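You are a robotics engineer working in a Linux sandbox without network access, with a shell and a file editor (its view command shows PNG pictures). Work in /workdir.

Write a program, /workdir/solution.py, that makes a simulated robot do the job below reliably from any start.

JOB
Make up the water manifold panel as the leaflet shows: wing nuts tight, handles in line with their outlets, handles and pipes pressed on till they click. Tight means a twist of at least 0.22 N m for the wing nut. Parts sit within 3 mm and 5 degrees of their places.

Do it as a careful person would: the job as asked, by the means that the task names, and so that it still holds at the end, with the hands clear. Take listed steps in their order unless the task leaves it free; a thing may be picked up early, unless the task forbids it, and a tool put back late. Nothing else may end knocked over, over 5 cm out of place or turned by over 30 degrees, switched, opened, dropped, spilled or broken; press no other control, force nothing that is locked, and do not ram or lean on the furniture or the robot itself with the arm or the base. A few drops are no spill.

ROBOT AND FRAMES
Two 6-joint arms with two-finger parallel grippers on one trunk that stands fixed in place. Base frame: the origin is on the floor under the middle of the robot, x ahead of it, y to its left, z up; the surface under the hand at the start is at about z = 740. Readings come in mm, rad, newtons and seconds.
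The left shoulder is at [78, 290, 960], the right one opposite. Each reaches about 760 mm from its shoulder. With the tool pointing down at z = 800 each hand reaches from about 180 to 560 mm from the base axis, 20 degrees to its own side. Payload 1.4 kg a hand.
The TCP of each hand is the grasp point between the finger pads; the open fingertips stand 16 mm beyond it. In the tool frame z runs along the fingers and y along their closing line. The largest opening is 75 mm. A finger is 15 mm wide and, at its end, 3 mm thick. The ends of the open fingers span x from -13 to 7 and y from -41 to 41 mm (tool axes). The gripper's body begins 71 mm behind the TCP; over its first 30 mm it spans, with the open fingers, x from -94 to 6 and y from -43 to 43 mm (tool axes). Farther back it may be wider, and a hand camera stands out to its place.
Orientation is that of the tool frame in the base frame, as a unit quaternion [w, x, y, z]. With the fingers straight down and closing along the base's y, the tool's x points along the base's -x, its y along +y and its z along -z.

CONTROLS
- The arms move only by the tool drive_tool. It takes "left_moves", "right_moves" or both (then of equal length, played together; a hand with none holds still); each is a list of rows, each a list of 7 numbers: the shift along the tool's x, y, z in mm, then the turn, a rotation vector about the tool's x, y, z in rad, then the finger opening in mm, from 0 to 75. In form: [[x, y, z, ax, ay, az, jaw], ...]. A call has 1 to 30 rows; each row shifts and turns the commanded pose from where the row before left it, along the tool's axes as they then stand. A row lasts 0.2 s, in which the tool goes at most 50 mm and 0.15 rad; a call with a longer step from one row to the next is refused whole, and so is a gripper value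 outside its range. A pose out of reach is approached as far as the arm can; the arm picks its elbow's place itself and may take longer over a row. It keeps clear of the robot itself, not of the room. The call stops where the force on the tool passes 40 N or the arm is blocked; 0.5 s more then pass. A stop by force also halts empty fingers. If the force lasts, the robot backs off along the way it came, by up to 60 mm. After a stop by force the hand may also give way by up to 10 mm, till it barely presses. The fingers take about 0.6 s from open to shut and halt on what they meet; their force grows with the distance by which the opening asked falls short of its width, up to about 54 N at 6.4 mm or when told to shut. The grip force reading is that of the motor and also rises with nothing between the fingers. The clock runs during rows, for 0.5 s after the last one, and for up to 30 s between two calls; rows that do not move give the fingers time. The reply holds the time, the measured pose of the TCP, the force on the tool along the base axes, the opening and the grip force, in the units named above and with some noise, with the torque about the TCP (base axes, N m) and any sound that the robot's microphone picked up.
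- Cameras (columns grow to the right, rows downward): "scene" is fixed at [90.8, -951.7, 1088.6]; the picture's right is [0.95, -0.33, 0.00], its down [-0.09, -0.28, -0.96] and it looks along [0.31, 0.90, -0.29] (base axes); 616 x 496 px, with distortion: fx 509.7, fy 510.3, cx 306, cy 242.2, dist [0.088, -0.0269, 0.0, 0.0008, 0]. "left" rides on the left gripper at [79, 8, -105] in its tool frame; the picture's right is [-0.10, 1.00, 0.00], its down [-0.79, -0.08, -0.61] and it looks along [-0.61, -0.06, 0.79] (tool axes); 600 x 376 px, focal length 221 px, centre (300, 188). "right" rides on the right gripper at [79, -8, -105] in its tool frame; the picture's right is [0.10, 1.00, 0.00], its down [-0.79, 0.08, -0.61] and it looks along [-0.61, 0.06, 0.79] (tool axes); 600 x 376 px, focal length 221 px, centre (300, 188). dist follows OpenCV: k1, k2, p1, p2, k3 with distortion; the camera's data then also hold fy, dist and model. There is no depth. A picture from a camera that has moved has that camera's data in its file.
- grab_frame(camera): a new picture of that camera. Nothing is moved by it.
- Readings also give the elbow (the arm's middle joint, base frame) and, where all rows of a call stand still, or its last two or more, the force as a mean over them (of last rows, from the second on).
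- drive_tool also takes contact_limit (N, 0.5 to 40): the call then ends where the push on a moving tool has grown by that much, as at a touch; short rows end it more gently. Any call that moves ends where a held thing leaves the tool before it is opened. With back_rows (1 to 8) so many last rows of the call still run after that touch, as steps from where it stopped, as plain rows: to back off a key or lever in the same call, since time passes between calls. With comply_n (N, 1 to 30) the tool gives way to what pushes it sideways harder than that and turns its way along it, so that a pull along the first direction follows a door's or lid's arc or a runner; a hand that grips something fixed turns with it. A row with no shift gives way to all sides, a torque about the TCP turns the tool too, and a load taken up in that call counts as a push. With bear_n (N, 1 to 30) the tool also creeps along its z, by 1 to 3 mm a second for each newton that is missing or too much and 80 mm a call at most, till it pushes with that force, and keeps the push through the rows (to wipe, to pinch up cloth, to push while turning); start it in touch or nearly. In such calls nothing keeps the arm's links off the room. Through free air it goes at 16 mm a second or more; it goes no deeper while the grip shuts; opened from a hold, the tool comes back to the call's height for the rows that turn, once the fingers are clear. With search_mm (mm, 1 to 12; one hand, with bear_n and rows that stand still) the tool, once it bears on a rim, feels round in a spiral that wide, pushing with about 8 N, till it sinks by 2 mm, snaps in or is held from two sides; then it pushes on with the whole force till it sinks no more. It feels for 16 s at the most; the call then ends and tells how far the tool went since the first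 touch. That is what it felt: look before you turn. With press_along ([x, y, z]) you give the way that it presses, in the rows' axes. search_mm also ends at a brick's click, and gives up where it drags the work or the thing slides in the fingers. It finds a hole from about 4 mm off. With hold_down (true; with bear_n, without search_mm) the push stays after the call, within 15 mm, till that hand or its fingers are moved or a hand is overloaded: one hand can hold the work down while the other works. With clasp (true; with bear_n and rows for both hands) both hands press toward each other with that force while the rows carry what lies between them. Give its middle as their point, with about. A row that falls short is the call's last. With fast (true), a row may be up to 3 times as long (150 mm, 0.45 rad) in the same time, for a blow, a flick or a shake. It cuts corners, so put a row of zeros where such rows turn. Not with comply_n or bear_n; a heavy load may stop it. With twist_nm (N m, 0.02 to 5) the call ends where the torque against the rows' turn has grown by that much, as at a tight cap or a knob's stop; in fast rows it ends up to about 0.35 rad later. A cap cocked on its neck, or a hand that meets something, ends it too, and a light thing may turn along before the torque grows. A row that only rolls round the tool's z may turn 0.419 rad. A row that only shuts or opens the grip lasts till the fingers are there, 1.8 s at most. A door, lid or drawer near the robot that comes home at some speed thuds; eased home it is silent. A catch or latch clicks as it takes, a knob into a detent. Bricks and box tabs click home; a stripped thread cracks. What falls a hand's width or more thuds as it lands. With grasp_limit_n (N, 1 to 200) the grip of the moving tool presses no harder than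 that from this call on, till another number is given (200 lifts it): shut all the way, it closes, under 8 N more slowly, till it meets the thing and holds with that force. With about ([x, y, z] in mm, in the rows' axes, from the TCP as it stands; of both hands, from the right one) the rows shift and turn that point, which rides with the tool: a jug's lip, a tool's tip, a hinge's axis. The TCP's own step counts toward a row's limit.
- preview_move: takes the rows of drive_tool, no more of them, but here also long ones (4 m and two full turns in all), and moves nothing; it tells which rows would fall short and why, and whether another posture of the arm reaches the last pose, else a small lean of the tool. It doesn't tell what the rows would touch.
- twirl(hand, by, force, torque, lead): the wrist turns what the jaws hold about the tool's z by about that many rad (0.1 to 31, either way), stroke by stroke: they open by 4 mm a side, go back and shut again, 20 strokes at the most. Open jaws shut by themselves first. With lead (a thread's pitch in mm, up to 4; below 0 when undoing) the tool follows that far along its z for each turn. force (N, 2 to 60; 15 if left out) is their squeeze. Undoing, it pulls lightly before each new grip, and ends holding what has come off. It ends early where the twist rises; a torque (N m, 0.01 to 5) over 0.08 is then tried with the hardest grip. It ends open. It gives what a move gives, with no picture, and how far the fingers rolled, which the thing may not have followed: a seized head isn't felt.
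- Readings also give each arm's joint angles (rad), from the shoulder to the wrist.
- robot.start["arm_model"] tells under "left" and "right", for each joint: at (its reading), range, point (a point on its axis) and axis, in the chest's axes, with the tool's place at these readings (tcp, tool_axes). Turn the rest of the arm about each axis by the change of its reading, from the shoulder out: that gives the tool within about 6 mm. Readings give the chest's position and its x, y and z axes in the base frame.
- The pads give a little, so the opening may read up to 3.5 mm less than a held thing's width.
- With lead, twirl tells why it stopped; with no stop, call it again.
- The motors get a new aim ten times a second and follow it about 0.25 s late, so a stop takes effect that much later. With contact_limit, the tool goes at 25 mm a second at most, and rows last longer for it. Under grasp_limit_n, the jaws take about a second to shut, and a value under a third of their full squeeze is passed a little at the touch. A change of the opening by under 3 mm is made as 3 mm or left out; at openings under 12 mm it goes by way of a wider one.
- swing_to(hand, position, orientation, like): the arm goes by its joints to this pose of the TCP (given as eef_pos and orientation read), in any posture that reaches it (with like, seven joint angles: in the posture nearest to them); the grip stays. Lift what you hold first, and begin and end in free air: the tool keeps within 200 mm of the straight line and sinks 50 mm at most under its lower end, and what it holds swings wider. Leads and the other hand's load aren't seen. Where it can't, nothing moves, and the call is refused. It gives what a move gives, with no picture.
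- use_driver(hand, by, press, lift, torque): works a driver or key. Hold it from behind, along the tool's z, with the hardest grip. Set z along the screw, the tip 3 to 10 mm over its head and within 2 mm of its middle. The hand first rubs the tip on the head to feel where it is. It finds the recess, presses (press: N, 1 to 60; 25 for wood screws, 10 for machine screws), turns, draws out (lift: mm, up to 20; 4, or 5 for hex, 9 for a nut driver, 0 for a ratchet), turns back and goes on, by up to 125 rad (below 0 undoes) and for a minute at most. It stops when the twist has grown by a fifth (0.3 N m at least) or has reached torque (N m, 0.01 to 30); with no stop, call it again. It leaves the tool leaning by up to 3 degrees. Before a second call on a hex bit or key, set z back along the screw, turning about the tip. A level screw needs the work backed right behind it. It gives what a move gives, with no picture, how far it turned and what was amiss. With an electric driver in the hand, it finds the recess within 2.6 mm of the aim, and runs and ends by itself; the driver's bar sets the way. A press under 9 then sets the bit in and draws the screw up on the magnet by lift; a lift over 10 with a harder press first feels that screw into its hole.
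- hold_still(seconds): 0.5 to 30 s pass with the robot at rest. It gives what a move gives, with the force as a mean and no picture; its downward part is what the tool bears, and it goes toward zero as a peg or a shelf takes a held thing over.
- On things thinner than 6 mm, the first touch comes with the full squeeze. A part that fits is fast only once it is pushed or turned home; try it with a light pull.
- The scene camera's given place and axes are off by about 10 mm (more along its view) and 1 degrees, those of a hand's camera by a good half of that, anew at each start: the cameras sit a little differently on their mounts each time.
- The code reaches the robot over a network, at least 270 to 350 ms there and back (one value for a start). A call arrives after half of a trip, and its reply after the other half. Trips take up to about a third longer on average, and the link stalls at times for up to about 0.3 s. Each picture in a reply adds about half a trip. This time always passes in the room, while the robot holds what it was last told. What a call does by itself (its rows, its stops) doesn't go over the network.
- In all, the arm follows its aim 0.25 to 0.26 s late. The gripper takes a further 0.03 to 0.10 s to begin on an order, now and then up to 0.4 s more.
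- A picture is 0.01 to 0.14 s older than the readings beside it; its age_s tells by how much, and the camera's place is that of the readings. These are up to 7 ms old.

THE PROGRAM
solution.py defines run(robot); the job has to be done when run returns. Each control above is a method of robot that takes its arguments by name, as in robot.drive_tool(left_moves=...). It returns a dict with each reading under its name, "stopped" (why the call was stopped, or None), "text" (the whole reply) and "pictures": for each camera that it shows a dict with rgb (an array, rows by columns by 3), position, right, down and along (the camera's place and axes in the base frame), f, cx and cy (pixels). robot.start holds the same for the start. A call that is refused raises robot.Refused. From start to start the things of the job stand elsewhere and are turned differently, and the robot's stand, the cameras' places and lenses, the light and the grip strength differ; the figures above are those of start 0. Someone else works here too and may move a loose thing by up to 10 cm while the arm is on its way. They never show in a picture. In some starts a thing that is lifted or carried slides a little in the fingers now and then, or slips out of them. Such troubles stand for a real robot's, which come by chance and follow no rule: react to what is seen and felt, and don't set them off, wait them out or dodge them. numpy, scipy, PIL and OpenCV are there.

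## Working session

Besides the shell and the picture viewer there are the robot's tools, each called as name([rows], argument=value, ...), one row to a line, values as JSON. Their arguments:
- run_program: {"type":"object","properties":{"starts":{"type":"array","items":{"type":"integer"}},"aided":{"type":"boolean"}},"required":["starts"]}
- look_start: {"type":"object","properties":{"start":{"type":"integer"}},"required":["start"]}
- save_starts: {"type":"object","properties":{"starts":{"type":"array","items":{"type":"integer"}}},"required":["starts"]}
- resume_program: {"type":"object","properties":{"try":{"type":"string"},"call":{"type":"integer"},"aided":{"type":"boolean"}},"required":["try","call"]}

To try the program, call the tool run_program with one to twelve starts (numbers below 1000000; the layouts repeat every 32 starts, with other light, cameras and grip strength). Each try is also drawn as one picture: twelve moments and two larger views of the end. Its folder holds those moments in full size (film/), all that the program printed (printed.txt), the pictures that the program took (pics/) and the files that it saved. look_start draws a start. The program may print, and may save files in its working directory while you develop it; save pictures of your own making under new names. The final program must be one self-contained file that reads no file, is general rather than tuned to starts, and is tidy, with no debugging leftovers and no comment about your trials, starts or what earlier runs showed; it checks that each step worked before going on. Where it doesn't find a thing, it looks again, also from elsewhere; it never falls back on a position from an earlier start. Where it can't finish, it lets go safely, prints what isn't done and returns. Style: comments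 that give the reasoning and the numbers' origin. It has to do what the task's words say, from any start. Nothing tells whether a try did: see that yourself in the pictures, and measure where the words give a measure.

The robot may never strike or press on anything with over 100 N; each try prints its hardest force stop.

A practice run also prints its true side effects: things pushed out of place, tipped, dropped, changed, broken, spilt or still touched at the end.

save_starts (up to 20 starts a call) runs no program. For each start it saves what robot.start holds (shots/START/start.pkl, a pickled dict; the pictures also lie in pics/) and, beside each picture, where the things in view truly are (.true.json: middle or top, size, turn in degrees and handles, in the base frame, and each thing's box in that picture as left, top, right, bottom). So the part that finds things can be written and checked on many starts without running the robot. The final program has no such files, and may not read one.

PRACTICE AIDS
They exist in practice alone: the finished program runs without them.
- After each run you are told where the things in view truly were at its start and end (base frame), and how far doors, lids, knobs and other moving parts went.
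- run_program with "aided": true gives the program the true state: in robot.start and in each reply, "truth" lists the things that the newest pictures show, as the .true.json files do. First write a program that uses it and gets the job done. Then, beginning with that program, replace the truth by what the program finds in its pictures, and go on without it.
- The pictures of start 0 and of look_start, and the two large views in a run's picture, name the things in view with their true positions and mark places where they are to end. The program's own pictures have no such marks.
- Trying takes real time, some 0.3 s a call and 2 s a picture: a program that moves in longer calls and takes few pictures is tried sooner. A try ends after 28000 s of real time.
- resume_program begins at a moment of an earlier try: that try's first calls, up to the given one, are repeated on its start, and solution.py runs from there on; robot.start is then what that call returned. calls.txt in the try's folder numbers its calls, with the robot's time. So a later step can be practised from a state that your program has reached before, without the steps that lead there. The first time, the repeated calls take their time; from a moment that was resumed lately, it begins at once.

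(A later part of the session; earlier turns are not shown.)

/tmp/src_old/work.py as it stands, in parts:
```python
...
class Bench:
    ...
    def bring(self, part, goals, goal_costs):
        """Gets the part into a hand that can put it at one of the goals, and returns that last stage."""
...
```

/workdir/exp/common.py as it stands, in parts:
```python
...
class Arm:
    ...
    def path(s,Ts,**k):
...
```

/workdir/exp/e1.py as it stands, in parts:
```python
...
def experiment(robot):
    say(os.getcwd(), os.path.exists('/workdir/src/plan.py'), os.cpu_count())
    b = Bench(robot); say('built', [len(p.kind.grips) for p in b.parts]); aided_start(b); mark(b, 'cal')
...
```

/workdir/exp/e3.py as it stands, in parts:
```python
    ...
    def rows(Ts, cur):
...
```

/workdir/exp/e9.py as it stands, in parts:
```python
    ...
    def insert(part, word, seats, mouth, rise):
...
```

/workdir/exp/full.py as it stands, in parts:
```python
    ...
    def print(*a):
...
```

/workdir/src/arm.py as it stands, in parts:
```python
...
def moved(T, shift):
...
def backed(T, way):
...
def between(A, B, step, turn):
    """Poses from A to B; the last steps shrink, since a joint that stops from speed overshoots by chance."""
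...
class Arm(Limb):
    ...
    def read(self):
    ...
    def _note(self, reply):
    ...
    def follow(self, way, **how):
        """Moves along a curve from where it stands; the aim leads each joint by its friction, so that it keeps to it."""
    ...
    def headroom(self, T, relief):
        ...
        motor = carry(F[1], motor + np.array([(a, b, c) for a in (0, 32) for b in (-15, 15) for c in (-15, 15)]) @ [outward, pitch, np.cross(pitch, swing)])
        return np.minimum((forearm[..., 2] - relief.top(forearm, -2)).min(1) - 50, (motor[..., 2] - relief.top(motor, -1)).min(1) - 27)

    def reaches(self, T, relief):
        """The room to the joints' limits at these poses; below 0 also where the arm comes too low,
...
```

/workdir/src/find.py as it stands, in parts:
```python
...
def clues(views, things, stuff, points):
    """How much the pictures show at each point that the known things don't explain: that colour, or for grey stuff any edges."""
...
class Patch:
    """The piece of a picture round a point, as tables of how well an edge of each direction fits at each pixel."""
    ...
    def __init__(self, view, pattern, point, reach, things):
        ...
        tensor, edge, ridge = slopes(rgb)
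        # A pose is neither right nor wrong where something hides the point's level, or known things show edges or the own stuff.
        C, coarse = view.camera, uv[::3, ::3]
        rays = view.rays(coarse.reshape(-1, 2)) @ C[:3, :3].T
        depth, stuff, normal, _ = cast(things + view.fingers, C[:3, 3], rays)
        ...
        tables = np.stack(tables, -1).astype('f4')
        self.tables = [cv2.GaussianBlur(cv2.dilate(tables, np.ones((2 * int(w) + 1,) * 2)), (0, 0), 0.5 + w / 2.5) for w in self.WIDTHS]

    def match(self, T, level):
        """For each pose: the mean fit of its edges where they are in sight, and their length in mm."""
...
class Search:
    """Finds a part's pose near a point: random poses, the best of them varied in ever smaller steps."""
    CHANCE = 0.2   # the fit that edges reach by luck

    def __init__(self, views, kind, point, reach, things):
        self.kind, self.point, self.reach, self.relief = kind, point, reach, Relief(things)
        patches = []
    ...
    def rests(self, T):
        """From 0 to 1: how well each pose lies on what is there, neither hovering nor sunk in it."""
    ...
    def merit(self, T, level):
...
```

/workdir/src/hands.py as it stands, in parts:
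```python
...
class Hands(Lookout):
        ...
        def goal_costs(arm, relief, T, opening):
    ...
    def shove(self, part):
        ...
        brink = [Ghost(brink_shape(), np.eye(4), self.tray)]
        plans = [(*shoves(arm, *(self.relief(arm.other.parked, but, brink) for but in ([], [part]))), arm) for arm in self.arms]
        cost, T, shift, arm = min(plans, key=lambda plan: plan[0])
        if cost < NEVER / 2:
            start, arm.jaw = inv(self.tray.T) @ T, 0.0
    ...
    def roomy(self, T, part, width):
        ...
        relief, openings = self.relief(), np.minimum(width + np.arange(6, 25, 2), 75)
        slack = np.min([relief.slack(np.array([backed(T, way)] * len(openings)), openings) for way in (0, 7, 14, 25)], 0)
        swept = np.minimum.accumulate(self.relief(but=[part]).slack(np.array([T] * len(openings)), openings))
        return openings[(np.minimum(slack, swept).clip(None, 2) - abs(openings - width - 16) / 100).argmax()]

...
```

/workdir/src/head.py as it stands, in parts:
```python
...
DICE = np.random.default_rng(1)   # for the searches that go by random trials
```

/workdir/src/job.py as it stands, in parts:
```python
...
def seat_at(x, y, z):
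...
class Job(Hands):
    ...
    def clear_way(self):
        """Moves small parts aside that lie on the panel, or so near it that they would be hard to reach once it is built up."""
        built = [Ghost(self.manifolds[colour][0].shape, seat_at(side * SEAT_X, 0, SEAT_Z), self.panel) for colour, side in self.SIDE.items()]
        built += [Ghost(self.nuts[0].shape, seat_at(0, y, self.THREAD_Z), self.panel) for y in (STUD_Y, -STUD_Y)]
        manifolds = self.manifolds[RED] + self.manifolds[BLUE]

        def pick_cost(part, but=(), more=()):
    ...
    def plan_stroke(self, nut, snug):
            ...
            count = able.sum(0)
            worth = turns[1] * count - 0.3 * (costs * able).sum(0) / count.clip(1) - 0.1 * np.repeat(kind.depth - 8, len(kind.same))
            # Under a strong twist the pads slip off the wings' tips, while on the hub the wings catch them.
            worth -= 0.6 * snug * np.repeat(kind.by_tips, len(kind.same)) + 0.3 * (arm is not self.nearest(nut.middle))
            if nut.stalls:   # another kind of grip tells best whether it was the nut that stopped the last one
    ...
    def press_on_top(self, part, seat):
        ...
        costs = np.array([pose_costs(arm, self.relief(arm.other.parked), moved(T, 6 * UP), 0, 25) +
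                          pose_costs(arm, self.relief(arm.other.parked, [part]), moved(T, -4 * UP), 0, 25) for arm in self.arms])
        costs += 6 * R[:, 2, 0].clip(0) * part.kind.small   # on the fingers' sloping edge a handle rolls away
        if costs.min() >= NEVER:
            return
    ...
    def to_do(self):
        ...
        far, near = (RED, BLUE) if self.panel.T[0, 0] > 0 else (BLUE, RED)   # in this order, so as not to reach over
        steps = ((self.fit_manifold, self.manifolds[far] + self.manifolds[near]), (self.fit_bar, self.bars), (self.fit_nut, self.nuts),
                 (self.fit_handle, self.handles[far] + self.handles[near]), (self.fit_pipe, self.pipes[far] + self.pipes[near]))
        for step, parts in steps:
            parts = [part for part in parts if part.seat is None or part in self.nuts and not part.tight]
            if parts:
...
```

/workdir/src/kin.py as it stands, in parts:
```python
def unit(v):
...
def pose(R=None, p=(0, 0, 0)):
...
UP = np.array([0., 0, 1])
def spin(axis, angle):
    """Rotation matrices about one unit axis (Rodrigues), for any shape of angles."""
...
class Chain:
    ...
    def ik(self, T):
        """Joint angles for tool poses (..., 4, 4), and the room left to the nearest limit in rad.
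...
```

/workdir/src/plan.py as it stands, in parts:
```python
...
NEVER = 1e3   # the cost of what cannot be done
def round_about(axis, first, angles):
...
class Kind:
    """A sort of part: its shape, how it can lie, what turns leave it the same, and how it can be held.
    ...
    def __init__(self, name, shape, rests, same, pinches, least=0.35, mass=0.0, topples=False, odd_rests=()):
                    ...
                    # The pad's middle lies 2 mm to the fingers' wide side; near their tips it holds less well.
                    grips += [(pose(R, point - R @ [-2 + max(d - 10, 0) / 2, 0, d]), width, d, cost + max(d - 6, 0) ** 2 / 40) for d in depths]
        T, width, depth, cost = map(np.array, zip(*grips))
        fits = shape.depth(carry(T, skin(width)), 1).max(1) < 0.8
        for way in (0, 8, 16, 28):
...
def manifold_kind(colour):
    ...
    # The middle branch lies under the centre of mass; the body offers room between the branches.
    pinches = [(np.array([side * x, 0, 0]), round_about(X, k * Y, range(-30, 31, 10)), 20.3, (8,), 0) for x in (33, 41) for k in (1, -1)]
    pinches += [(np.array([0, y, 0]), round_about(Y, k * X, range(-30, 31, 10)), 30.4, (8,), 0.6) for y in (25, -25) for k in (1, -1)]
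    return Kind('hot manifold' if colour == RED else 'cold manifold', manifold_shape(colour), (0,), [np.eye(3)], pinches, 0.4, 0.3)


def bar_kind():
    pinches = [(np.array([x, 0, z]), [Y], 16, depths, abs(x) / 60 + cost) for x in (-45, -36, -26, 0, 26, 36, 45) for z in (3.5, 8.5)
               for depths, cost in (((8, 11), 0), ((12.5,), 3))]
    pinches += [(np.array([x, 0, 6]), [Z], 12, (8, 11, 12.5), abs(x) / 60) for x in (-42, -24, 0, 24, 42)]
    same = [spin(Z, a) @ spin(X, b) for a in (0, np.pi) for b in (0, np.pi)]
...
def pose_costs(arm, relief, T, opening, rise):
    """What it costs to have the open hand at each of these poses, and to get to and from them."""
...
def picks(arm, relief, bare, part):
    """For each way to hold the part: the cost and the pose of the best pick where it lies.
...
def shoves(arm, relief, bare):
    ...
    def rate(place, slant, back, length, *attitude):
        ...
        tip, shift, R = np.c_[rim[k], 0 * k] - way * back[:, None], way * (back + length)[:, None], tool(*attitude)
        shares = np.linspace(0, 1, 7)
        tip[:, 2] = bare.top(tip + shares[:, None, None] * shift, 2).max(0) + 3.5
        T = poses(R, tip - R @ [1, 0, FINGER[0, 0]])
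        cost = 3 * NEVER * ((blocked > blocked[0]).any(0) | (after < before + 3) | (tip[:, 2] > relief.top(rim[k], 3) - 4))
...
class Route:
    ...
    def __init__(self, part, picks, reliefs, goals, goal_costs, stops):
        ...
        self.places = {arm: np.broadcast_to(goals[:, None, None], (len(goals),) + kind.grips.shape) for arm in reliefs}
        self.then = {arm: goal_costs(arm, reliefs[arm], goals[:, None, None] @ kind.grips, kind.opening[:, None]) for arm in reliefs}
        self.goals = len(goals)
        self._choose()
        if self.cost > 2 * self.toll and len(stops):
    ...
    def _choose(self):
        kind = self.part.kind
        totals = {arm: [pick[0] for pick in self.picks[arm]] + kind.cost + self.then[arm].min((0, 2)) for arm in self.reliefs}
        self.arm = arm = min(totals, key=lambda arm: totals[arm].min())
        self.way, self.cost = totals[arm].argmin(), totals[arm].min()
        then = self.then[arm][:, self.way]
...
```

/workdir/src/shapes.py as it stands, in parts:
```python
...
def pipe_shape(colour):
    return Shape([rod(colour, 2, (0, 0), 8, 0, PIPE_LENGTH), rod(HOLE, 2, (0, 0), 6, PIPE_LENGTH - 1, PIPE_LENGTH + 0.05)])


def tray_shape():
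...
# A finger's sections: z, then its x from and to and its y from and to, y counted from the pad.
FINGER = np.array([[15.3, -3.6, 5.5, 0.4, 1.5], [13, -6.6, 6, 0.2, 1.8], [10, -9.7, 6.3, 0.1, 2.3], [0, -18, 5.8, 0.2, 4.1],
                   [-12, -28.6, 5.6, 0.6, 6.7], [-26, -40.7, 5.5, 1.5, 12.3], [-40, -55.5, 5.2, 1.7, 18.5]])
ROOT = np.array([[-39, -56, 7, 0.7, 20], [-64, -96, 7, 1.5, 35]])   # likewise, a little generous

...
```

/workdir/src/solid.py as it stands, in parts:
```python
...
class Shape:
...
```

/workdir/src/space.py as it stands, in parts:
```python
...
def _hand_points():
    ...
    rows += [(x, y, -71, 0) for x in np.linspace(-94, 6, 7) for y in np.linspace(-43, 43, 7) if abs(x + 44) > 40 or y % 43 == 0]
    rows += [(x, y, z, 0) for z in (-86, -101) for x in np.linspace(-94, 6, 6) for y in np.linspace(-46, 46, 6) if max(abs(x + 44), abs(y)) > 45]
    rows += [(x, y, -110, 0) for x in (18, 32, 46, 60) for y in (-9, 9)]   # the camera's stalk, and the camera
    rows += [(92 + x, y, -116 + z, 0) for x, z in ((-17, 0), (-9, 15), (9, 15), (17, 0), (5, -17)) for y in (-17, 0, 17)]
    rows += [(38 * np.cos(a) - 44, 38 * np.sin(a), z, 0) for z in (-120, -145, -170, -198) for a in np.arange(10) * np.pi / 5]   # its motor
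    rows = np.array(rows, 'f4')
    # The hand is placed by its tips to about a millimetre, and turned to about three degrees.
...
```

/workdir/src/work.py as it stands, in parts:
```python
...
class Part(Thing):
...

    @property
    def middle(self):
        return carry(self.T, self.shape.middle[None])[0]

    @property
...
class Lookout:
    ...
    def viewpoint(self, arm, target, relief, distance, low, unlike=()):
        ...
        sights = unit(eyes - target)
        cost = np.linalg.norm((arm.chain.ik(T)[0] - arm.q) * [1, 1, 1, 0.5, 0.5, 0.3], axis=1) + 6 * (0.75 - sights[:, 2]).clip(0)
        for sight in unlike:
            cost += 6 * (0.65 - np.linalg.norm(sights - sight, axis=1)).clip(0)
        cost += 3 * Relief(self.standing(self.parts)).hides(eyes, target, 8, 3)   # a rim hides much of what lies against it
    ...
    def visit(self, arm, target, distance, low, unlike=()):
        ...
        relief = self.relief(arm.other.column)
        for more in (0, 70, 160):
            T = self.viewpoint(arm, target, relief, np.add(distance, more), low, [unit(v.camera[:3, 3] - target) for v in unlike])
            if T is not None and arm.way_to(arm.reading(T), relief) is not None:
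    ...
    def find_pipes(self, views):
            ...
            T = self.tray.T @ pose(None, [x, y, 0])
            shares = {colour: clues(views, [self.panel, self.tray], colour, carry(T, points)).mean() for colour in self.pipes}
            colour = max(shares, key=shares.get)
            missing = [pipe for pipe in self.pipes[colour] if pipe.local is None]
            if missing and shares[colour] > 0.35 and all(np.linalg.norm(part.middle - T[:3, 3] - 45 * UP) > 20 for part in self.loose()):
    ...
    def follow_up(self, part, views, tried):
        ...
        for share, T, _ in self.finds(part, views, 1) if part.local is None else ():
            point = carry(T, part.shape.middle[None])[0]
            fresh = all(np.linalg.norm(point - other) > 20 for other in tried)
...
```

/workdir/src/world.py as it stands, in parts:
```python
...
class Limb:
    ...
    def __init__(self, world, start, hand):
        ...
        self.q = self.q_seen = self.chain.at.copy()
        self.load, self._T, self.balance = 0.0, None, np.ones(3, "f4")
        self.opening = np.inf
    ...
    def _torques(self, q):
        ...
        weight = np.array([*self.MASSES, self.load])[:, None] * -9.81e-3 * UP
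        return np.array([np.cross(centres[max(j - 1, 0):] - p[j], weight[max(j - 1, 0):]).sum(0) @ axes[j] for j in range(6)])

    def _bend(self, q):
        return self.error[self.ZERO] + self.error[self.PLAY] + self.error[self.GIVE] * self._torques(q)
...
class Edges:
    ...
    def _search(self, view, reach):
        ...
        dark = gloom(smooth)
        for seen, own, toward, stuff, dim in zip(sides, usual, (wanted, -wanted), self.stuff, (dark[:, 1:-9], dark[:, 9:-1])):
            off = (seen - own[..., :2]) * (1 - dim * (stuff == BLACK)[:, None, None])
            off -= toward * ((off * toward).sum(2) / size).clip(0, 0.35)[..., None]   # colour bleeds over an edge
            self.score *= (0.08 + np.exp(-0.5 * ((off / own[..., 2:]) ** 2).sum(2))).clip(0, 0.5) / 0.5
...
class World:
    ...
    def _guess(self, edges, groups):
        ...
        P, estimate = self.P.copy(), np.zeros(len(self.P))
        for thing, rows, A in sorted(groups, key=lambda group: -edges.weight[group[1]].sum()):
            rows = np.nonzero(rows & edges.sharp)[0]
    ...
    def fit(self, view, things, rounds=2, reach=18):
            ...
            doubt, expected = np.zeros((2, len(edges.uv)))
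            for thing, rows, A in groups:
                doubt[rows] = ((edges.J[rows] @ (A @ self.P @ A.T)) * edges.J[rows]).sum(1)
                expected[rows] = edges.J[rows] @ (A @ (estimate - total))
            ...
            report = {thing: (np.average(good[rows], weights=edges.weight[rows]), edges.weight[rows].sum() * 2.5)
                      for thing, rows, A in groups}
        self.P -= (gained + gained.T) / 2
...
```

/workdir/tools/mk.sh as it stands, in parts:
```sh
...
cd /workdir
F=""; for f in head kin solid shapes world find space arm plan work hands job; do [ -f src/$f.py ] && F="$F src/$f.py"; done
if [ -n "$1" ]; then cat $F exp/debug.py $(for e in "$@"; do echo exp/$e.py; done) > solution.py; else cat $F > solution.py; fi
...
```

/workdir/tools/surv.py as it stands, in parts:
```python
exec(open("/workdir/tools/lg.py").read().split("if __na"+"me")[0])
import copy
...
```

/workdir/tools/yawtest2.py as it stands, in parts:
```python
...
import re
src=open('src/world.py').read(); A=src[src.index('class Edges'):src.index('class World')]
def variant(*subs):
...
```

```bash
cd /workdir; cat > /tmp/wrap.py <<'EOF'
R = {}
def r(key, text): R[key] = text.strip('\n')
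r('solid:91', '''
        corners = (self.bounds - eye).astype('f4').transpose(1, 2, 0)[..., None]
        slab = corners / (rays[near].T[:, None] + 1e-9).astype('f4')''')
r('shapes:49', '''
    """The blades lie along x, 40 by 10 by 12 with all edges bevelled by 1.5; the origin is the mouth of the hole."""''')
r('shapes:51', '''
        quarter = [(20 - inset, 3.5 - 0.4 * inset), (18.5 - 0.4 * inset, 5 - inset)]
        half = [(x * k, y) for k in (1, -1) for x, y in quarter[::k]]''')
r('shapes:71', '''
    return Shape([rod(colour, 2, (0, 0), 8, 0, PIPE_LENGTH),
                  rod(HOLE, 2, (0, 0), 6, PIPE_LENGTH - 1, PIPE_LENGTH + 0.05)])''')
r('shapes:99', '''
FINGER = np.array([[15.3, -3.6, 5.5, 0.4, 1.5], [13, -6.6, 6, 0.2, 1.8], [10, -9.7, 6.3, 0.1, 2.3],
                   [0, -18, 5.8, 0.2, 4.1], [-12, -28.6, 5.6, 0.6, 6.7], [-26, -40.7, 5.5, 1.5, 12.3],''')
r('shapes:100', '''
                   [-40, -55.5, 5.2, 1.7, 18.5]])''')
r('world:120', '''
        gripper = carry(T, np.array([[-40, 0, -95]]))[0]
        centres = np.array([(p[1] + p[2]) / 2, (p[2] + p[3]) / 2, p[4], p[5], gripper, T[:3, 3]])''')
r('world:122', '''
        return np.array([np.cross(centres[max(j - 1, 0):] - p[j], weight[max(j - 1, 0):]).sum(0) @ axes[j]
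                         for j in range(6)])''')
r('world:309', '''
        for seen, own, toward, stuff, dim in zip(sides, usual, (wanted, -wanted), self.stuff,
                                                 (dark[:, 1:-9], dark[:, 9:-1])):''')
r('find:61', '''
    """How much the pictures show at each point that known things don't explain: that colour, or for greys any edges."""''')
r('find:105', '''
        rays = unit(np.vstack([p, p - step, p + step]) - eye)
        depth, stuff, normal = (a.reshape(3, len(p), -1) for a in shape.cast(eye, rays))''')
r('find:108', '''
        # Edges that lie behind one another count once.
        flat, shown = np.cross(p, self.sides[side])[weight > 0], weight[weight > 0]''')
r('find:109', '''
        overlap = np.exp(-cdist(flat, flat, 'sqeuclidean').clip(0, 60) / 3)
        weight[weight > 0] /= (overlap @ shown / np.sqrt(3 * np.pi)).clip(1)''')
r('find:141', '''
        # A pose is neither right nor wrong where something hides the point's level,
        # or where known things show edges or the part's own stuff.''')
r('find:147', '''
        hidden = (hidden | np.isin(stuff, (HAND, pattern.own))).astype('u1')[cell]
        faces = (2 * stuff + (normal[:, 2] > 0.7)).astype('u1')[cell]''')
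r('find:164', '''
        self.tables = [cv2.GaussianBlur(cv2.dilate(tables, np.ones((2 * int(w) + 1,) * 2)), (0, 0), 0.5 + w / 2.5)
                       for w in self.WIDTHS]''')
r('find:191', '''
        nearest = sorted(patches, key=lambda pair: pair[0])[:4]
        patches = [Patch(view, kind.pattern, point, reach, things) for _, view in nearest]''')
r('find:198', '''
        hovers = (outer[..., 2] - self.relief.top(outer, 2)).min(1)
        sunk = (self.relief.top(inner) - inner[..., 2]).max(1)''')
r('find:202', '''
        matches = (patch.match(T, level) for patch in self.patches)
        return self.rests(T) * sum((fit - self.CHANCE) * length for fit, length in matches)''')
r('find:206', '''
        # A glimpse proves little: so many mm of edge have to be in sight.
        enough = 4 * self.kind.shape.radius + (45 if self.kind.pattern.own in (RED, BLUE) else 110)''')
r('find:220', '''
        for level, keep, brood in self.ROUNDS:''')
r('find:221', '''
            # A free pose has more ways to fit by luck, so it counts less.
            order = np.argsort(-self.merit(T, level) * np.where(free, 0.9, 1))''')
r('find:222', '''
            # Blurred, a small part fits about as well whichever way its hole faces, so the best of each way stay in.''')
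r('find:224', '''
            each_way = [order[facing == k][:keep // 4] for k in range(6 * self.kind.small)]
            best = np.unique(np.concatenate([order[:keep]] + each_way))''')
r('space:12', '''
        # The narrow sides get points too, so that no valve stem slips between them.
        outline += [(x0, y) for y in np.linspace(y0, y1, int((y1 - y0) / 12) + 2)[1:-1]]''')
r('space:14', '''
    rows += [(x, y, -71, 0) for x in np.linspace(-94, 6, 7) for y in np.linspace(-43, 43, 7)   # the gripper's body
             if abs(x + 44) > 40 or y % 43 == 0]''')
r('space:15', '''
    rows += [(x, y, z, 0) for z in (-86, -101) for x in np.linspace(-94, 6, 6) for y in np.linspace(-46, 46, 6)
             if max(abs(x + 44), abs(y)) > 45]''')
r('space:17', '''
    rows += [(92 + x, y, -116 + z, 0) for x, z in ((-17, 0), (-9, 15), (9, 15), (17, 0), (5, -17))
             for y in (-17, 0, 17)]''')
r('space:18', '''
    rows += [(38 * np.cos(a) - 44, 38 * np.sin(a), z, 0) for z in (-120, -145, -170, -198)   # the gripper's motor
             for a in np.arange(10) * np.pi / 5]''')
r('space:21', '''
    margins = (1 + np.hypot(rows[:, 0] - 1, rows[:, 2] - 15.5) / 17).clip(0, 10)
    return rows[:, :3], rows[:, 3:] * np.array([0, 0.5, 0], 'f4'), margins''')
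r('space:47', '''
            brush = cv2.MORPH_RECT if r % 3 == 1 else cv2.MORPH_CROSS   # in turn, they widen it about evenly
            height = cv2.dilate(height, cv2.getStructuringElement(brush, (3, 3)))''')
r('arm:110', '''
        moves = {self.hand + '_moves': [[*map(float, row), self.jaw] for row in rows]}
        return self._note(self.robot.drive_tool(**moves, **how))''')
r('arm:116', '''
            orientation = np.roll(Rot.from_matrix(aim[:3, :3]).as_quat(), 1).tolist()
            self._note(self.robot.swing_to(hand=self.hand, position=aim[:3, 3].tolist(), orientation=orientation,''')
r('arm:117', '''
                                           like=self.reply[self.hand + '_joint angles']))''')
r('arm:149', '''
        """Moves along a curve from where it stands; the aim leads each joint by its friction, to keep to it."""''')
r('arm:188', '''
        corners = np.array([(a, b, c) for a in (0, 32) for b in (-15, 15) for c in (-15, 15)])
        motor = carry(F[1], motor + corners @ [outward, pitch, np.cross(pitch, swing)])''')
r('arm:189', '''
        return np.minimum((forearm[..., 2] - relief.top(forearm, -2)).min(1) - 50,
                          (motor[..., 2] - relief.top(motor, -1)).min(1) - 27)''')
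r('plan:36', '''
                    grips += [(pose(R, point - R @ [-2 + max(d - 10, 0) / 2, 0, d]), width, d,
                               cost + max(d - 6, 0) ** 2 / 40) for d in depths]''')
r('plan:52', '''
        """Whether the opening reads as it should: the pads give by up to 3.5 mm, and askew tips add up to 3."""''')
r('plan:68', '''
    pinches = [(np.array([side * x, 0, 0]), round_about(X, k * Y, range(-30, 31, 10)), 20.3, (8,), 0)
               for x in (33, 41) for k in (1, -1)]''')
r('plan:69', '''
    pinches += [(np.array([0, y, 0]), round_about(Y, k * X, range(-30, 31, 10)), 30.4, (8,), 0.6)
                for y in (25, -25) for k in (1, -1)]''')
r('plan:70', '''
    name = 'hot manifold' if colour == RED else 'cold manifold'
    return Kind(name, manifold_shape(colour), (0,), [np.eye(3)], pinches, 0.4, mass=0.3)''')
r('plan:74', '''
    pinches = [(np.array([x, 0, z]), [Y], 16, depths, abs(x) / 60 + cost)
               for x in (-45, -36, -26, 0, 26, 36, 45) for z in (3.5, 8.5)''')
r('plan:148', '''
        good, hopeless = least < 2 if turn == 0 else turn >= 3 and least <= 6, turn >= 3 and least >= NEVER + 15
        if not len(way) or good or hopeless:''')
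r('plan:152', '''
        off = off[parents] + DICE.normal(size=(len(way), 7)) * usual * max(0.7 ** (turn + 1), 0.3)
        off = off.clip(-1.8 * usual, 1.8 * usual)''')
r('plan:180', '''
    The part is what the relief has more than the bare one. It should go straight, or 2 mm aside along a wall."""''')
r('plan:192', '''
        shares = np.linspace(0, 1, 7)
        gone = rim[::len(rim) // 40 + 1] + shares[:, None, None, None] * (way[:, :2] * length[:, None])[:, None]''')
r('plan:198', None or '@@')
r('plan:201', '''
        too_high = tip[:, 2] > relief.top(rim[k], 3) - 4
        cost = 3 * NEVER * ((blocked > blocked[0]).any(0) | (after < before + 3) | too_high)''')
r('plan:204', '''
            here = pose_costs(arm, bare if share else relief, moved(T[ok], share * shift[ok]), 0, 30)
            cost[ok] = np.maximum(cost[ok], here)''')
r('plan:210', '''
    for size in 0.4, 0.25, 0.15, 0.1, 0.06, 0.04, 0.02, 0.01:   # a young trial differs from its parent in some respects''')
r('plan:222', '''
        self.toll = 4 + 2 * max(part.stops - 2, 0)   # what a stop costs; it grows, so that no part goes in circles''')
r('plan:224', '''
        self.then = {arm: goal_costs(arm, reliefs[arm], goals[:, None, None] @ kind.grips, kind.opening[:, None])
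                     for arm in reliefs}''')
r('plan:251', '''
        totals = {arm: [pick[0] for pick in self.picks[arm]] + kind.cost + self.then[arm].min((0, 2))
                  for arm in self.reliefs}''')
r('work:51', '''
        # Till it is seen, the leaflet is taken to stand right behind the tray.
        self.leaflet = Ghost(leaflet_shape(), pose(None, [190, 0, BENCH_Z - MAT_Z]), self.tray)''')
r('work:61', '''
        self.parts = sum([*self.manifolds.values(), *self.pipes.values(), *self.handles.values()], [])
        self.parts += self.nuts + self.bars''')
r('work:79', '''
        """Takes a picture and fits all that is known to it; the watched part may have moved, or made one such turn."""''')
r('work:98', '''
            play = [0.01, 0.05, 0.01, 2.5, 0.3, 2.5] if arm.held.kind.small else [0.04, 0.2, 0.06, 3.5, 0.4, 3.5]
            good = 0.5 if arm.held.kind.small else 0.76''')
r('work:138', '''
        cost = np.linalg.norm((arm.chain.ik(T)[0] - arm.q) * [1, 1, 1, 0.5, 0.5, 0.3], axis=1)
        cost += 6 * (0.75 - sights[:, 2]).clip(0)''')
r('work:141', '''
        cost += 3 * Relief(self.standing(self.parts)).hides(eyes, target, 8, 3)   # a rim hides what lies against it''')
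r('work:155', '''
            T = self.viewpoint(arm, target, relief, np.add(distance, more), low, sights)''')
r('work:174', '''
            if fresh:   # from about 300 mm out the camera sees up to the leaflet; the arm pans till the strips show''')
r('work:184', '''
                T = pose(spin(UP, np.arctan2(*(hot - cold)[1::-1])), (hot + cold) / 2 - 4 * UP)
                self.panel.put(T, spread(Z, 0.2, 0.001, 40, 0.1))''')
r('work:187', '''
            unsure = not (strips or good)   # then the arm's errors may put the edges 10 degrees off''')
r('work:212', '''
            guess = moved(T @ pose(spin(Z, DICE.normal() * min(k / 50, 0.1))), shift)
            self.panel.put(guess, spread(Z, 0.12, 0.002, 16, 0.2))''')
r('work:239', '''
            point = carry(guess, np.array([[-40 + 15 * turn, arm.side * 230, 0]]))[0]
            if self.visit(arm, point, (290, 350), self.HIGH):''')
r('work:261', '''
        if any(np.linalg.norm(part.middle_at(T) - decoy) < part.shape.radius + 10 for decoy in part.decoys):''')
r('work:301', '''
        return all(np.linalg.norm(part.middle_at(T) - other.middle) > 14
                   for other in self.parts if other.local is not None)''')
r('work:318', '''
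            shares = {colour: clues(views, [self.panel, self.tray], colour, carry(T, points)).mean()
                      for colour in self.pipes}''')
r('work:321', '''
            known = any(np.linalg.norm(part.middle - T[:3, 3] - 45 * UP) <= 20 for part in self.loose())
            if missing and shares[colour] > 0.35 and not known:''')
r('work:325', '''
        """Points that together show one arm's half of the tray and the bench; first the blocks, which fix the tray."""''')
r('work:384', '''
        rest = [*corners, *self.stations(self.arms[0]), *self.stations(self.arms[1])]
        rest.sort(key=lambda point: np.linalg.norm(point - last))''')
r('hands:49', '''
        plans = [(*shoves(arm, *(self.relief(arm.other.parked, but, brink) for but in ([], [part]))), arm)
                 for arm in self.arms]''')
r('hands:58', '''
            way = [moved(self.tray.T @ start, shift * share) for share in np.linspace(0, 1, 13)[1:]]
            arm.follow(way, contact_limit=18)''')
r('hands:65', '''
        """The opening that keeps the fingers best clear of a part and its neighbours, with nothing else between."""''')
r('hands:67', '''
        slack = np.min([relief.slack(np.array([backed(T, way)] * len(openings)), openings)
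                        for way in (0, 7, 14, 25)], 0)''')
r('hands:113', '''
        alone = self.relief(but=[part]).slack(moved(arm.T, 3 * UP)[None], arm.opening)[0] > 1   # nothing else is held''')
r('hands:178', '''
        """Lowers a frame that rides with the tool till it is so high over a place, or clicks; tells if it got there.''')
r('hands:216', '''
                # Beside its seat, it would be at least 8 mm off.
                if np.linalg.norm(shift[:2]) < 5 and mouth - shift[2] > depth - 1.5 and tilt < 12:''')
r('hands:221', '''
            # A picture tells least well how far off a small thing is; the height of the rim on which it stood does.''')
r('hands:234', '''
                fall = (self.relief().top(part.middle) + 8 - part.middle[2]) * UP
                part.lay(moved(part.T, fall), self.tray, 0.1, 0.1, 2, 2)''')
r('hands:249', '''
        """Sets the held part down on a free spot or where it lay, feeling for the touch, as it may be held askew."""''')
r('job:27', '''
        """Demands that the part lies on its seat; unless the last glance shows that, it is seen from two more sides."""''')
r('job:30', '''
            misses = [np.linalg.norm(off[:2]), abs(off[2]), *np.abs(angles)]
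            return np.less(misses, self.LIMITS[part.name.split()[1]]).all()''')
r('job:58', '''
        """Moves small parts aside that lie on the panel, or so near it that they are hard to reach once it is built."""''')
r('job:59', '''
        built = [Ghost(self.manifolds[colour][0].shape, seat_at(side * SEAT_X, 0, SEAT_Z), self.panel)
                 for colour, side in self.SIDE.items()]''')
r('job:72', '''
                if now >= NEVER and pick_cost(part, manifolds) < NEVER:   # it is free once the manifolds have gone''')
r('job:108', '''
        seats = [stud @ pose(spin(Z, a)) for stud in studs for a in np.radians(range(0, 180, 15))]
        arm, seat = self.bring(part, seats, mouth + 24)''')
r('job:119', '''
        yaw, height = np.arctan2(L[1, 0], L[0, 0]) - turn, L[2, 3] - turn / 2 / np.pi
        return self.panel.T @ pose(spin(Z, yaw), [*nut.seat[:2, 3], height])''')
r('job:138', '''
            worth = turns[1] * count - 0.3 * (costs * able).sum(0) / count.clip(1)
            worth -= 0.1 * np.repeat(kind.depth - 8, len(kind.same))''')
r('job:184', '''
        for part in self.bars + self.manifolds[RED] + self.manifolds[BLUE]:   # till clamped, they shift in their play''')
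r('job:241', '''
        # The pads slide at about 25 N, and a click may take more. A bare push may turn a handle,
        # so that is first gripped anew.''')
r('job:248', '''
        """Pushes a part that stands loose on its seat on the middle of its top, with the shut fingers' lowest point."""''')
r('job:253', '''
                          pose_costs(arm, self.relief(arm.other.parked, [part]), moved(T, -4 * UP), 0, 25)
                          for arm in self.arms])''')
r('job:302', '''
        steps = ((self.fit_manifold, self.manifolds[far] + self.manifolds[near]),
                 (self.fit_bar, self.bars),
                 (self.fit_nut, self.nuts),''')
r('job:303', '''
                 (self.fit_handle, self.handles[far] + self.handles[near]),
                 (self.fit_pipe, self.pipes[far] + self.pipes[near]))''')
r('job:342', '''
    lacks = ', '.join('%d x %s' % (count, what) for what, count in undone.items())
    print('Not done: ' + lacks if undone else 'The panel is made up.')''')
del R['plan:198']
for f in 'solid shapes world find space arm plan work hands job'.split():
    L = open(f'/workdir/src/{f}.py').read().split('\n')
    for k, t in R.items():
        if k.split(':')[0] == f: L[int(k.split(':')[1]) - 1] = t
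    open(f'/workdir/src/{f}.py', 'w').write('\n'.join(L))
import sys; sys.path.insert(0,'/workdir/tools')
from ed import *
sub('src/plan.py','''        shares = np.linspace(0, 1, 7)
        tip[:, 2]''','''        tip[:, 2]''')
sub('src/plan.py','''        good, hopeless = least < 2 if turn == 0 else turn >= 3 and least <= 6, turn >= 3 and least >= NEVER + 15
        if not len(way) or good or hopeless:''','''        good = turn == 0 and least < 2 or turn >= 3 and least <= 6
        hopeless = not len(way) or turn >= 3 and least >= NEVER + 15
        if good or hopeless:''')
sub('src/find.py','''    CHANCE = 0.2   # the fit that edges reach by luck
''','''    CHANCE = 0.2   # the fit that edges reach by luck
    # For each round: the level of sharpness, how many poses are kept, and how many copies of each are tried.
    ROUNDS = (0, 90, 20), (1, 50, 30), (1, 30, 40), (2, 20, 50), (2, 14, 60), (3, 10, 80), (3, 6, 80)
''')
sub('src/work.py','''        for more in (0, 70, 160):
''','''        sights = [unit(view.camera[:3, 3] - target) for view in unlike]
        for more in (0, 70, 160):
''')
sub('src/work.py','''    @property
    def middle(self):
        return carry(self.T, self.shape.middle[None])[0]
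''','''    def middle_at(self, T):
        return carry(T, self.shape.middle[None])[0]

    @property
    def middle(self):
        return self.middle_at(self.T)
''')
sub('src/work.py','point = carry(T, part.shape.middle[None])[0]','point = part.middle_at(T)')
sub('src/world.py','''            for thing, rows, A in groups:
                doubt[rows]''','''            for _, rows, A in groups:
                doubt[rows]''')
sub('src/world.py','''                for thing, rows, A in groups:
                    JW''','''                for _, rows, A in groups:
                    JW''')
sub('src/world.py','''                for thing, rows, A in groups:
                    expected''','''                for _, rows, A in groups:
                    expected''')
sub('src/world.py','for thing, rows, A in sorted(groups','for _, rows, A in sorted(groups')
sub('src/world.py','for thing, rows, A in groups}','for thing, rows, _ in groups}')
sub('src/world.py','np.ones(3, "f4")',"np.ones(3, 'f4')")
EOF
python3 /tmp/wrap.py; diff -r bak/ctx19a src | grep -c '^>' ; awk 'length>120 {print FILENAME":"FNR":"$0}' src/*.py; sh tools/mk.sh; diff -U1 bak/ctx19a/plan.py src/plan.py | head -120
```

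```text
180
--- bak/ctx19a/plan.py	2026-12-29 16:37:14.502581559 +0000
+++ src/plan.py	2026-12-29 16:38:22.037486536 +0000
@@ -35,3 +35,4 @@
                     # The pad's middle lies 2 mm to the fingers' wide side; near their tips it holds less well.
-                    grips += [(pose(R, point - R @ [-2 + max(d - 10, 0) / 2, 0, d]), width, d, cost + max(d - 6, 0) ** 2 / 40) for d in depths]
+                    grips += [(pose(R, point - R @ [-2 + max(d - 10, 0) / 2, 0, d]), width, d,
+                               cost + max(d - 6, 0) ** 2 / 40) for d in depths]
         T, width, depth, cost = map(np.array, zip(*grips))
@@ -51,3 +52,3 @@
     def suits(self, way, opening):
-        """Whether the opening reads as it should: the pads give by up to 3.5 mm, and tips that sit askew add up to 3."""
+        """Whether the opening reads as it should: the pads give by up to 3.5 mm, and askew tips add up to 3."""
         return -4 < opening - self.width[way] < 0.5 + 1.5 * self.by_tips[way]
@@ -67,5 +68,8 @@
     # The middle branch lies under the centre of mass; the body offers room between the branches.
-    pinches = [(np.array([side * x, 0, 0]), round_about(X, k * Y, range(-30, 31, 10)), 20.3, (8,), 0) for x in (33, 41) for k in (1, -1)]
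-    pinches += [(np.array([0, y, 0]), round_about(Y, k * X, range(-30, 31, 10)), 30.4, (8,), 0.6) for y in (25, -25) for k in (1, -1)]
-    return Kind('hot manifold' if colour == RED else 'cold manifold', manifold_shape(colour), (0,), [np.eye(3)], pinches, 0.4, 0.3)
+    pinches = [(np.array([side * x, 0, 0]), round_about(X, k * Y, range(-30, 31, 10)), 20.3, (8,), 0)
+               for x in (33, 41) for k in (1, -1)]
+    pinches += [(np.array([0, y, 0]), round_about(Y, k * X, range(-30, 31, 10)), 30.4, (8,), 0.6)
+                for y in (25, -25) for k in (1, -1)]
+    name = 'hot manifold' if colour == RED else 'cold manifold'
+    return Kind(name, manifold_shape(colour), (0,), [np.eye(3)], pinches, 0.4, mass=0.3)
 
@@ -73,3 +77,4 @@
 def bar_kind():
-    pinches = [(np.array([x, 0, z]), [Y], 16, depths, abs(x) / 60 + cost) for x in (-45, -36, -26, 0, 26, 36, 45) for z in (3.5, 8.5)
+    pinches = [(np.array([x, 0, z]), [Y], 16, depths, abs(x) / 60 + cost)
+               for x in (-45, -36, -26, 0, 26, 36, 45) for z in (3.5, 8.5)
                for depths, cost in (((8, 11), 0), ((12.5,), 3))]
@@ -147,3 +152,5 @@
         least = cost.min(initial=3 * NEVER)
-        if not len(way) or not turn and least < 2 or turn >= 3 and not 6 < least < NEVER + 15:   # good enough, or hopeless
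+        good = turn == 0 and least < 2 or turn >= 3 and least <= 6
+        hopeless = not len(way) or turn >= 3 and least >= NEVER + 15
+        if good or hopeless:
             break
@@ -151,3 +158,4 @@
         way, copy, usual = way[parents], copy[parents], usuals[way[parents]]
-        off = (off[parents] + DICE.normal(size=(len(way), 7)) * usual * max(0.7 ** (turn + 1), 0.3)).clip(-1.8 * usual, 1.8 * usual)
+        off = off[parents] + DICE.normal(size=(len(way), 7)) * usual * max(0.7 ** (turn + 1), 0.3)
+        off = off.clip(-1.8 * usual, 1.8 * usual)
         off[:, 5] = np.maximum(off[:, 5], np.minimum(kind.depth[way] - 13, 0))   # the pads must still cover it
@@ -179,3 +187,3 @@
 
-    The part is what the relief has more than the bare one. I reckon that it goes straight, or 2 mm aside along a wall."""
+    The part is what the relief has more than the bare one. It should go straight, or 2 mm aside along a wall."""
     own = (relief.height > bare.height).astype('u1')
@@ -191,3 +199,4 @@
         way = spin(UP, np.arctan2(dy, dx)[k] + slant)[..., 0]
-        gone = rim[::len(rim) // 40 + 1] + np.linspace(0, 1, 7)[:, None, None, None] * (way[:, :2] * length[:, None])[:, None]
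+        shares = np.linspace(0, 1, 7)
+        gone = rim[::len(rim) // 40 + 1] + shares[:, None, None, None] * (way[:, :2] * length[:, None])[:, None]
         blocked, room = walls[bare.cells(gone)].sum(2), free[bare.cells(gone[::6])]
@@ -197,9 +206,10 @@
         tip, shift, R = np.c_[rim[k], 0 * k] - way * back[:, None], way * (back + length)[:, None], tool(*attitude)
-        shares = np.linspace(0, 1, 7)
         tip[:, 2] = bare.top(tip + shares[:, None, None] * shift, 2).max(0) + 3.5
         T = poses(R, tip - R @ [1, 0, FINGER[0, 0]])
-        cost = 3 * NEVER * ((blocked > blocked[0]).any(0) | (after < before + 3) | (tip[:, 2] > relief.top(rim[k], 3) - 4))
+        too_high = tip[:, 2] > relief.top(rim[k], 3) - 4
+        cost = 3 * NEVER * ((blocked > blocked[0]).any(0) | (after < before + 3) | too_high)
         for share in shares:
             ok = np.nonzero(cost < 2 * NEVER)[0]
-            cost[ok] = np.maximum(cost[ok], pose_costs(arm, bare if share else relief, moved(T[ok], share * shift[ok]), 0, 30))
+            here = pose_costs(arm, bare if share else relief, moved(T[ok], share * shift[ok]), 0, 30)
+            cost[ok] = np.maximum(cost[ok], here)
         return cost + (3 * slant ** 2 + back / 8 + length / 30 - (after - before) / 3) * (cost < NEVER), T, shift
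@@ -209,3 +219,3 @@
     trials = DICE.uniform(low, high, (20000, 7))
-    for size in 0.4, 0.25, 0.15, 0.1, 0.06, 0.04, 0.02, 0.01:   # each young trial differs from its parent in some respects
+    for size in 0.4, 0.25, 0.15, 0.1, 0.06, 0.04, 0.02, 0.01:   # a young trial differs from its parent in some respects
         best = trials[np.argsort(rate(*trials.T)[0])[:120]]
@@ -221,5 +231,6 @@
         kind, self.part, self.picks, self.reliefs = part.kind, part, picks, reliefs
-        self.toll = 4 + 2 * max(part.stops - 2, 0)   # what a stop costs; it grows, so that no part goes round in circles
+        self.toll = 4 + 2 * max(part.stops - 2, 0)   # what a stop costs; it grows, so that no part goes in circles
         self.places = {arm: np.broadcast_to(goals[:, None, None], (len(goals),) + kind.grips.shape) for arm in reliefs}
-        self.then = {arm: goal_costs(arm, reliefs[arm], goals[:, None, None] @ kind.grips, kind.opening[:, None]) for arm in reliefs}
+        self.then = {arm: goal_costs(arm, reliefs[arm], goals[:, None, None] @ kind.grips, kind.opening[:, None])
+                     for arm in reliefs}
         self.goals = len(goals)
@@ -250,3 +261,4 @@
         kind = self.part.kind
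-        totals = {arm: [pick[0] for pick in self.picks[arm]] + kind.cost + self.then[arm].min((0, 2)) for arm in self.reliefs}
+        totals = {arm: [pick[0] for pick in self.picks[arm]] + kind.cost + self.then[arm].min((0, 2))
+                  for arm in self.reliefs}
         self.arm = arm = min(totals, key=lambda arm: totals[arm].min())
```

```bash
cd /workdir; ls; wc -l src/*.py solution.py; cat tools/mk.sh
```

```text
D.pkl
__pycache__
bak
exp
par.pkl
pics
runs
shots
solution.py
src
start0
tools
view
   273 src/arm.py
   256 src/find.py
   265 src/hands.py
    13 src/head.py
   353 src/job.py
   100 src/kin.py
   276 src/plan.py
   123 src/shapes.py
   102 src/solid.py
    98 src/space.py
   421 src/work.py
   460 src/world.py
  2740 solution.py
  5480 total
#!/bin/sh
# mk.sh [experiment]: builds solution.py (with the development hooks if an experiment is named)
cd /workdir
F=""; for f in head kin solid shapes world find space arm plan work hands job; do [ -f src/$f.py ] && F="$F src/$f.py"; done
if [ -n "$1" ]; then cat $F exp/debug.py $(for e in "$@"; do echo exp/$e.py; done) > solution.py; else cat $F > solution.py; fi
python3 -m py_compile solution.py
```

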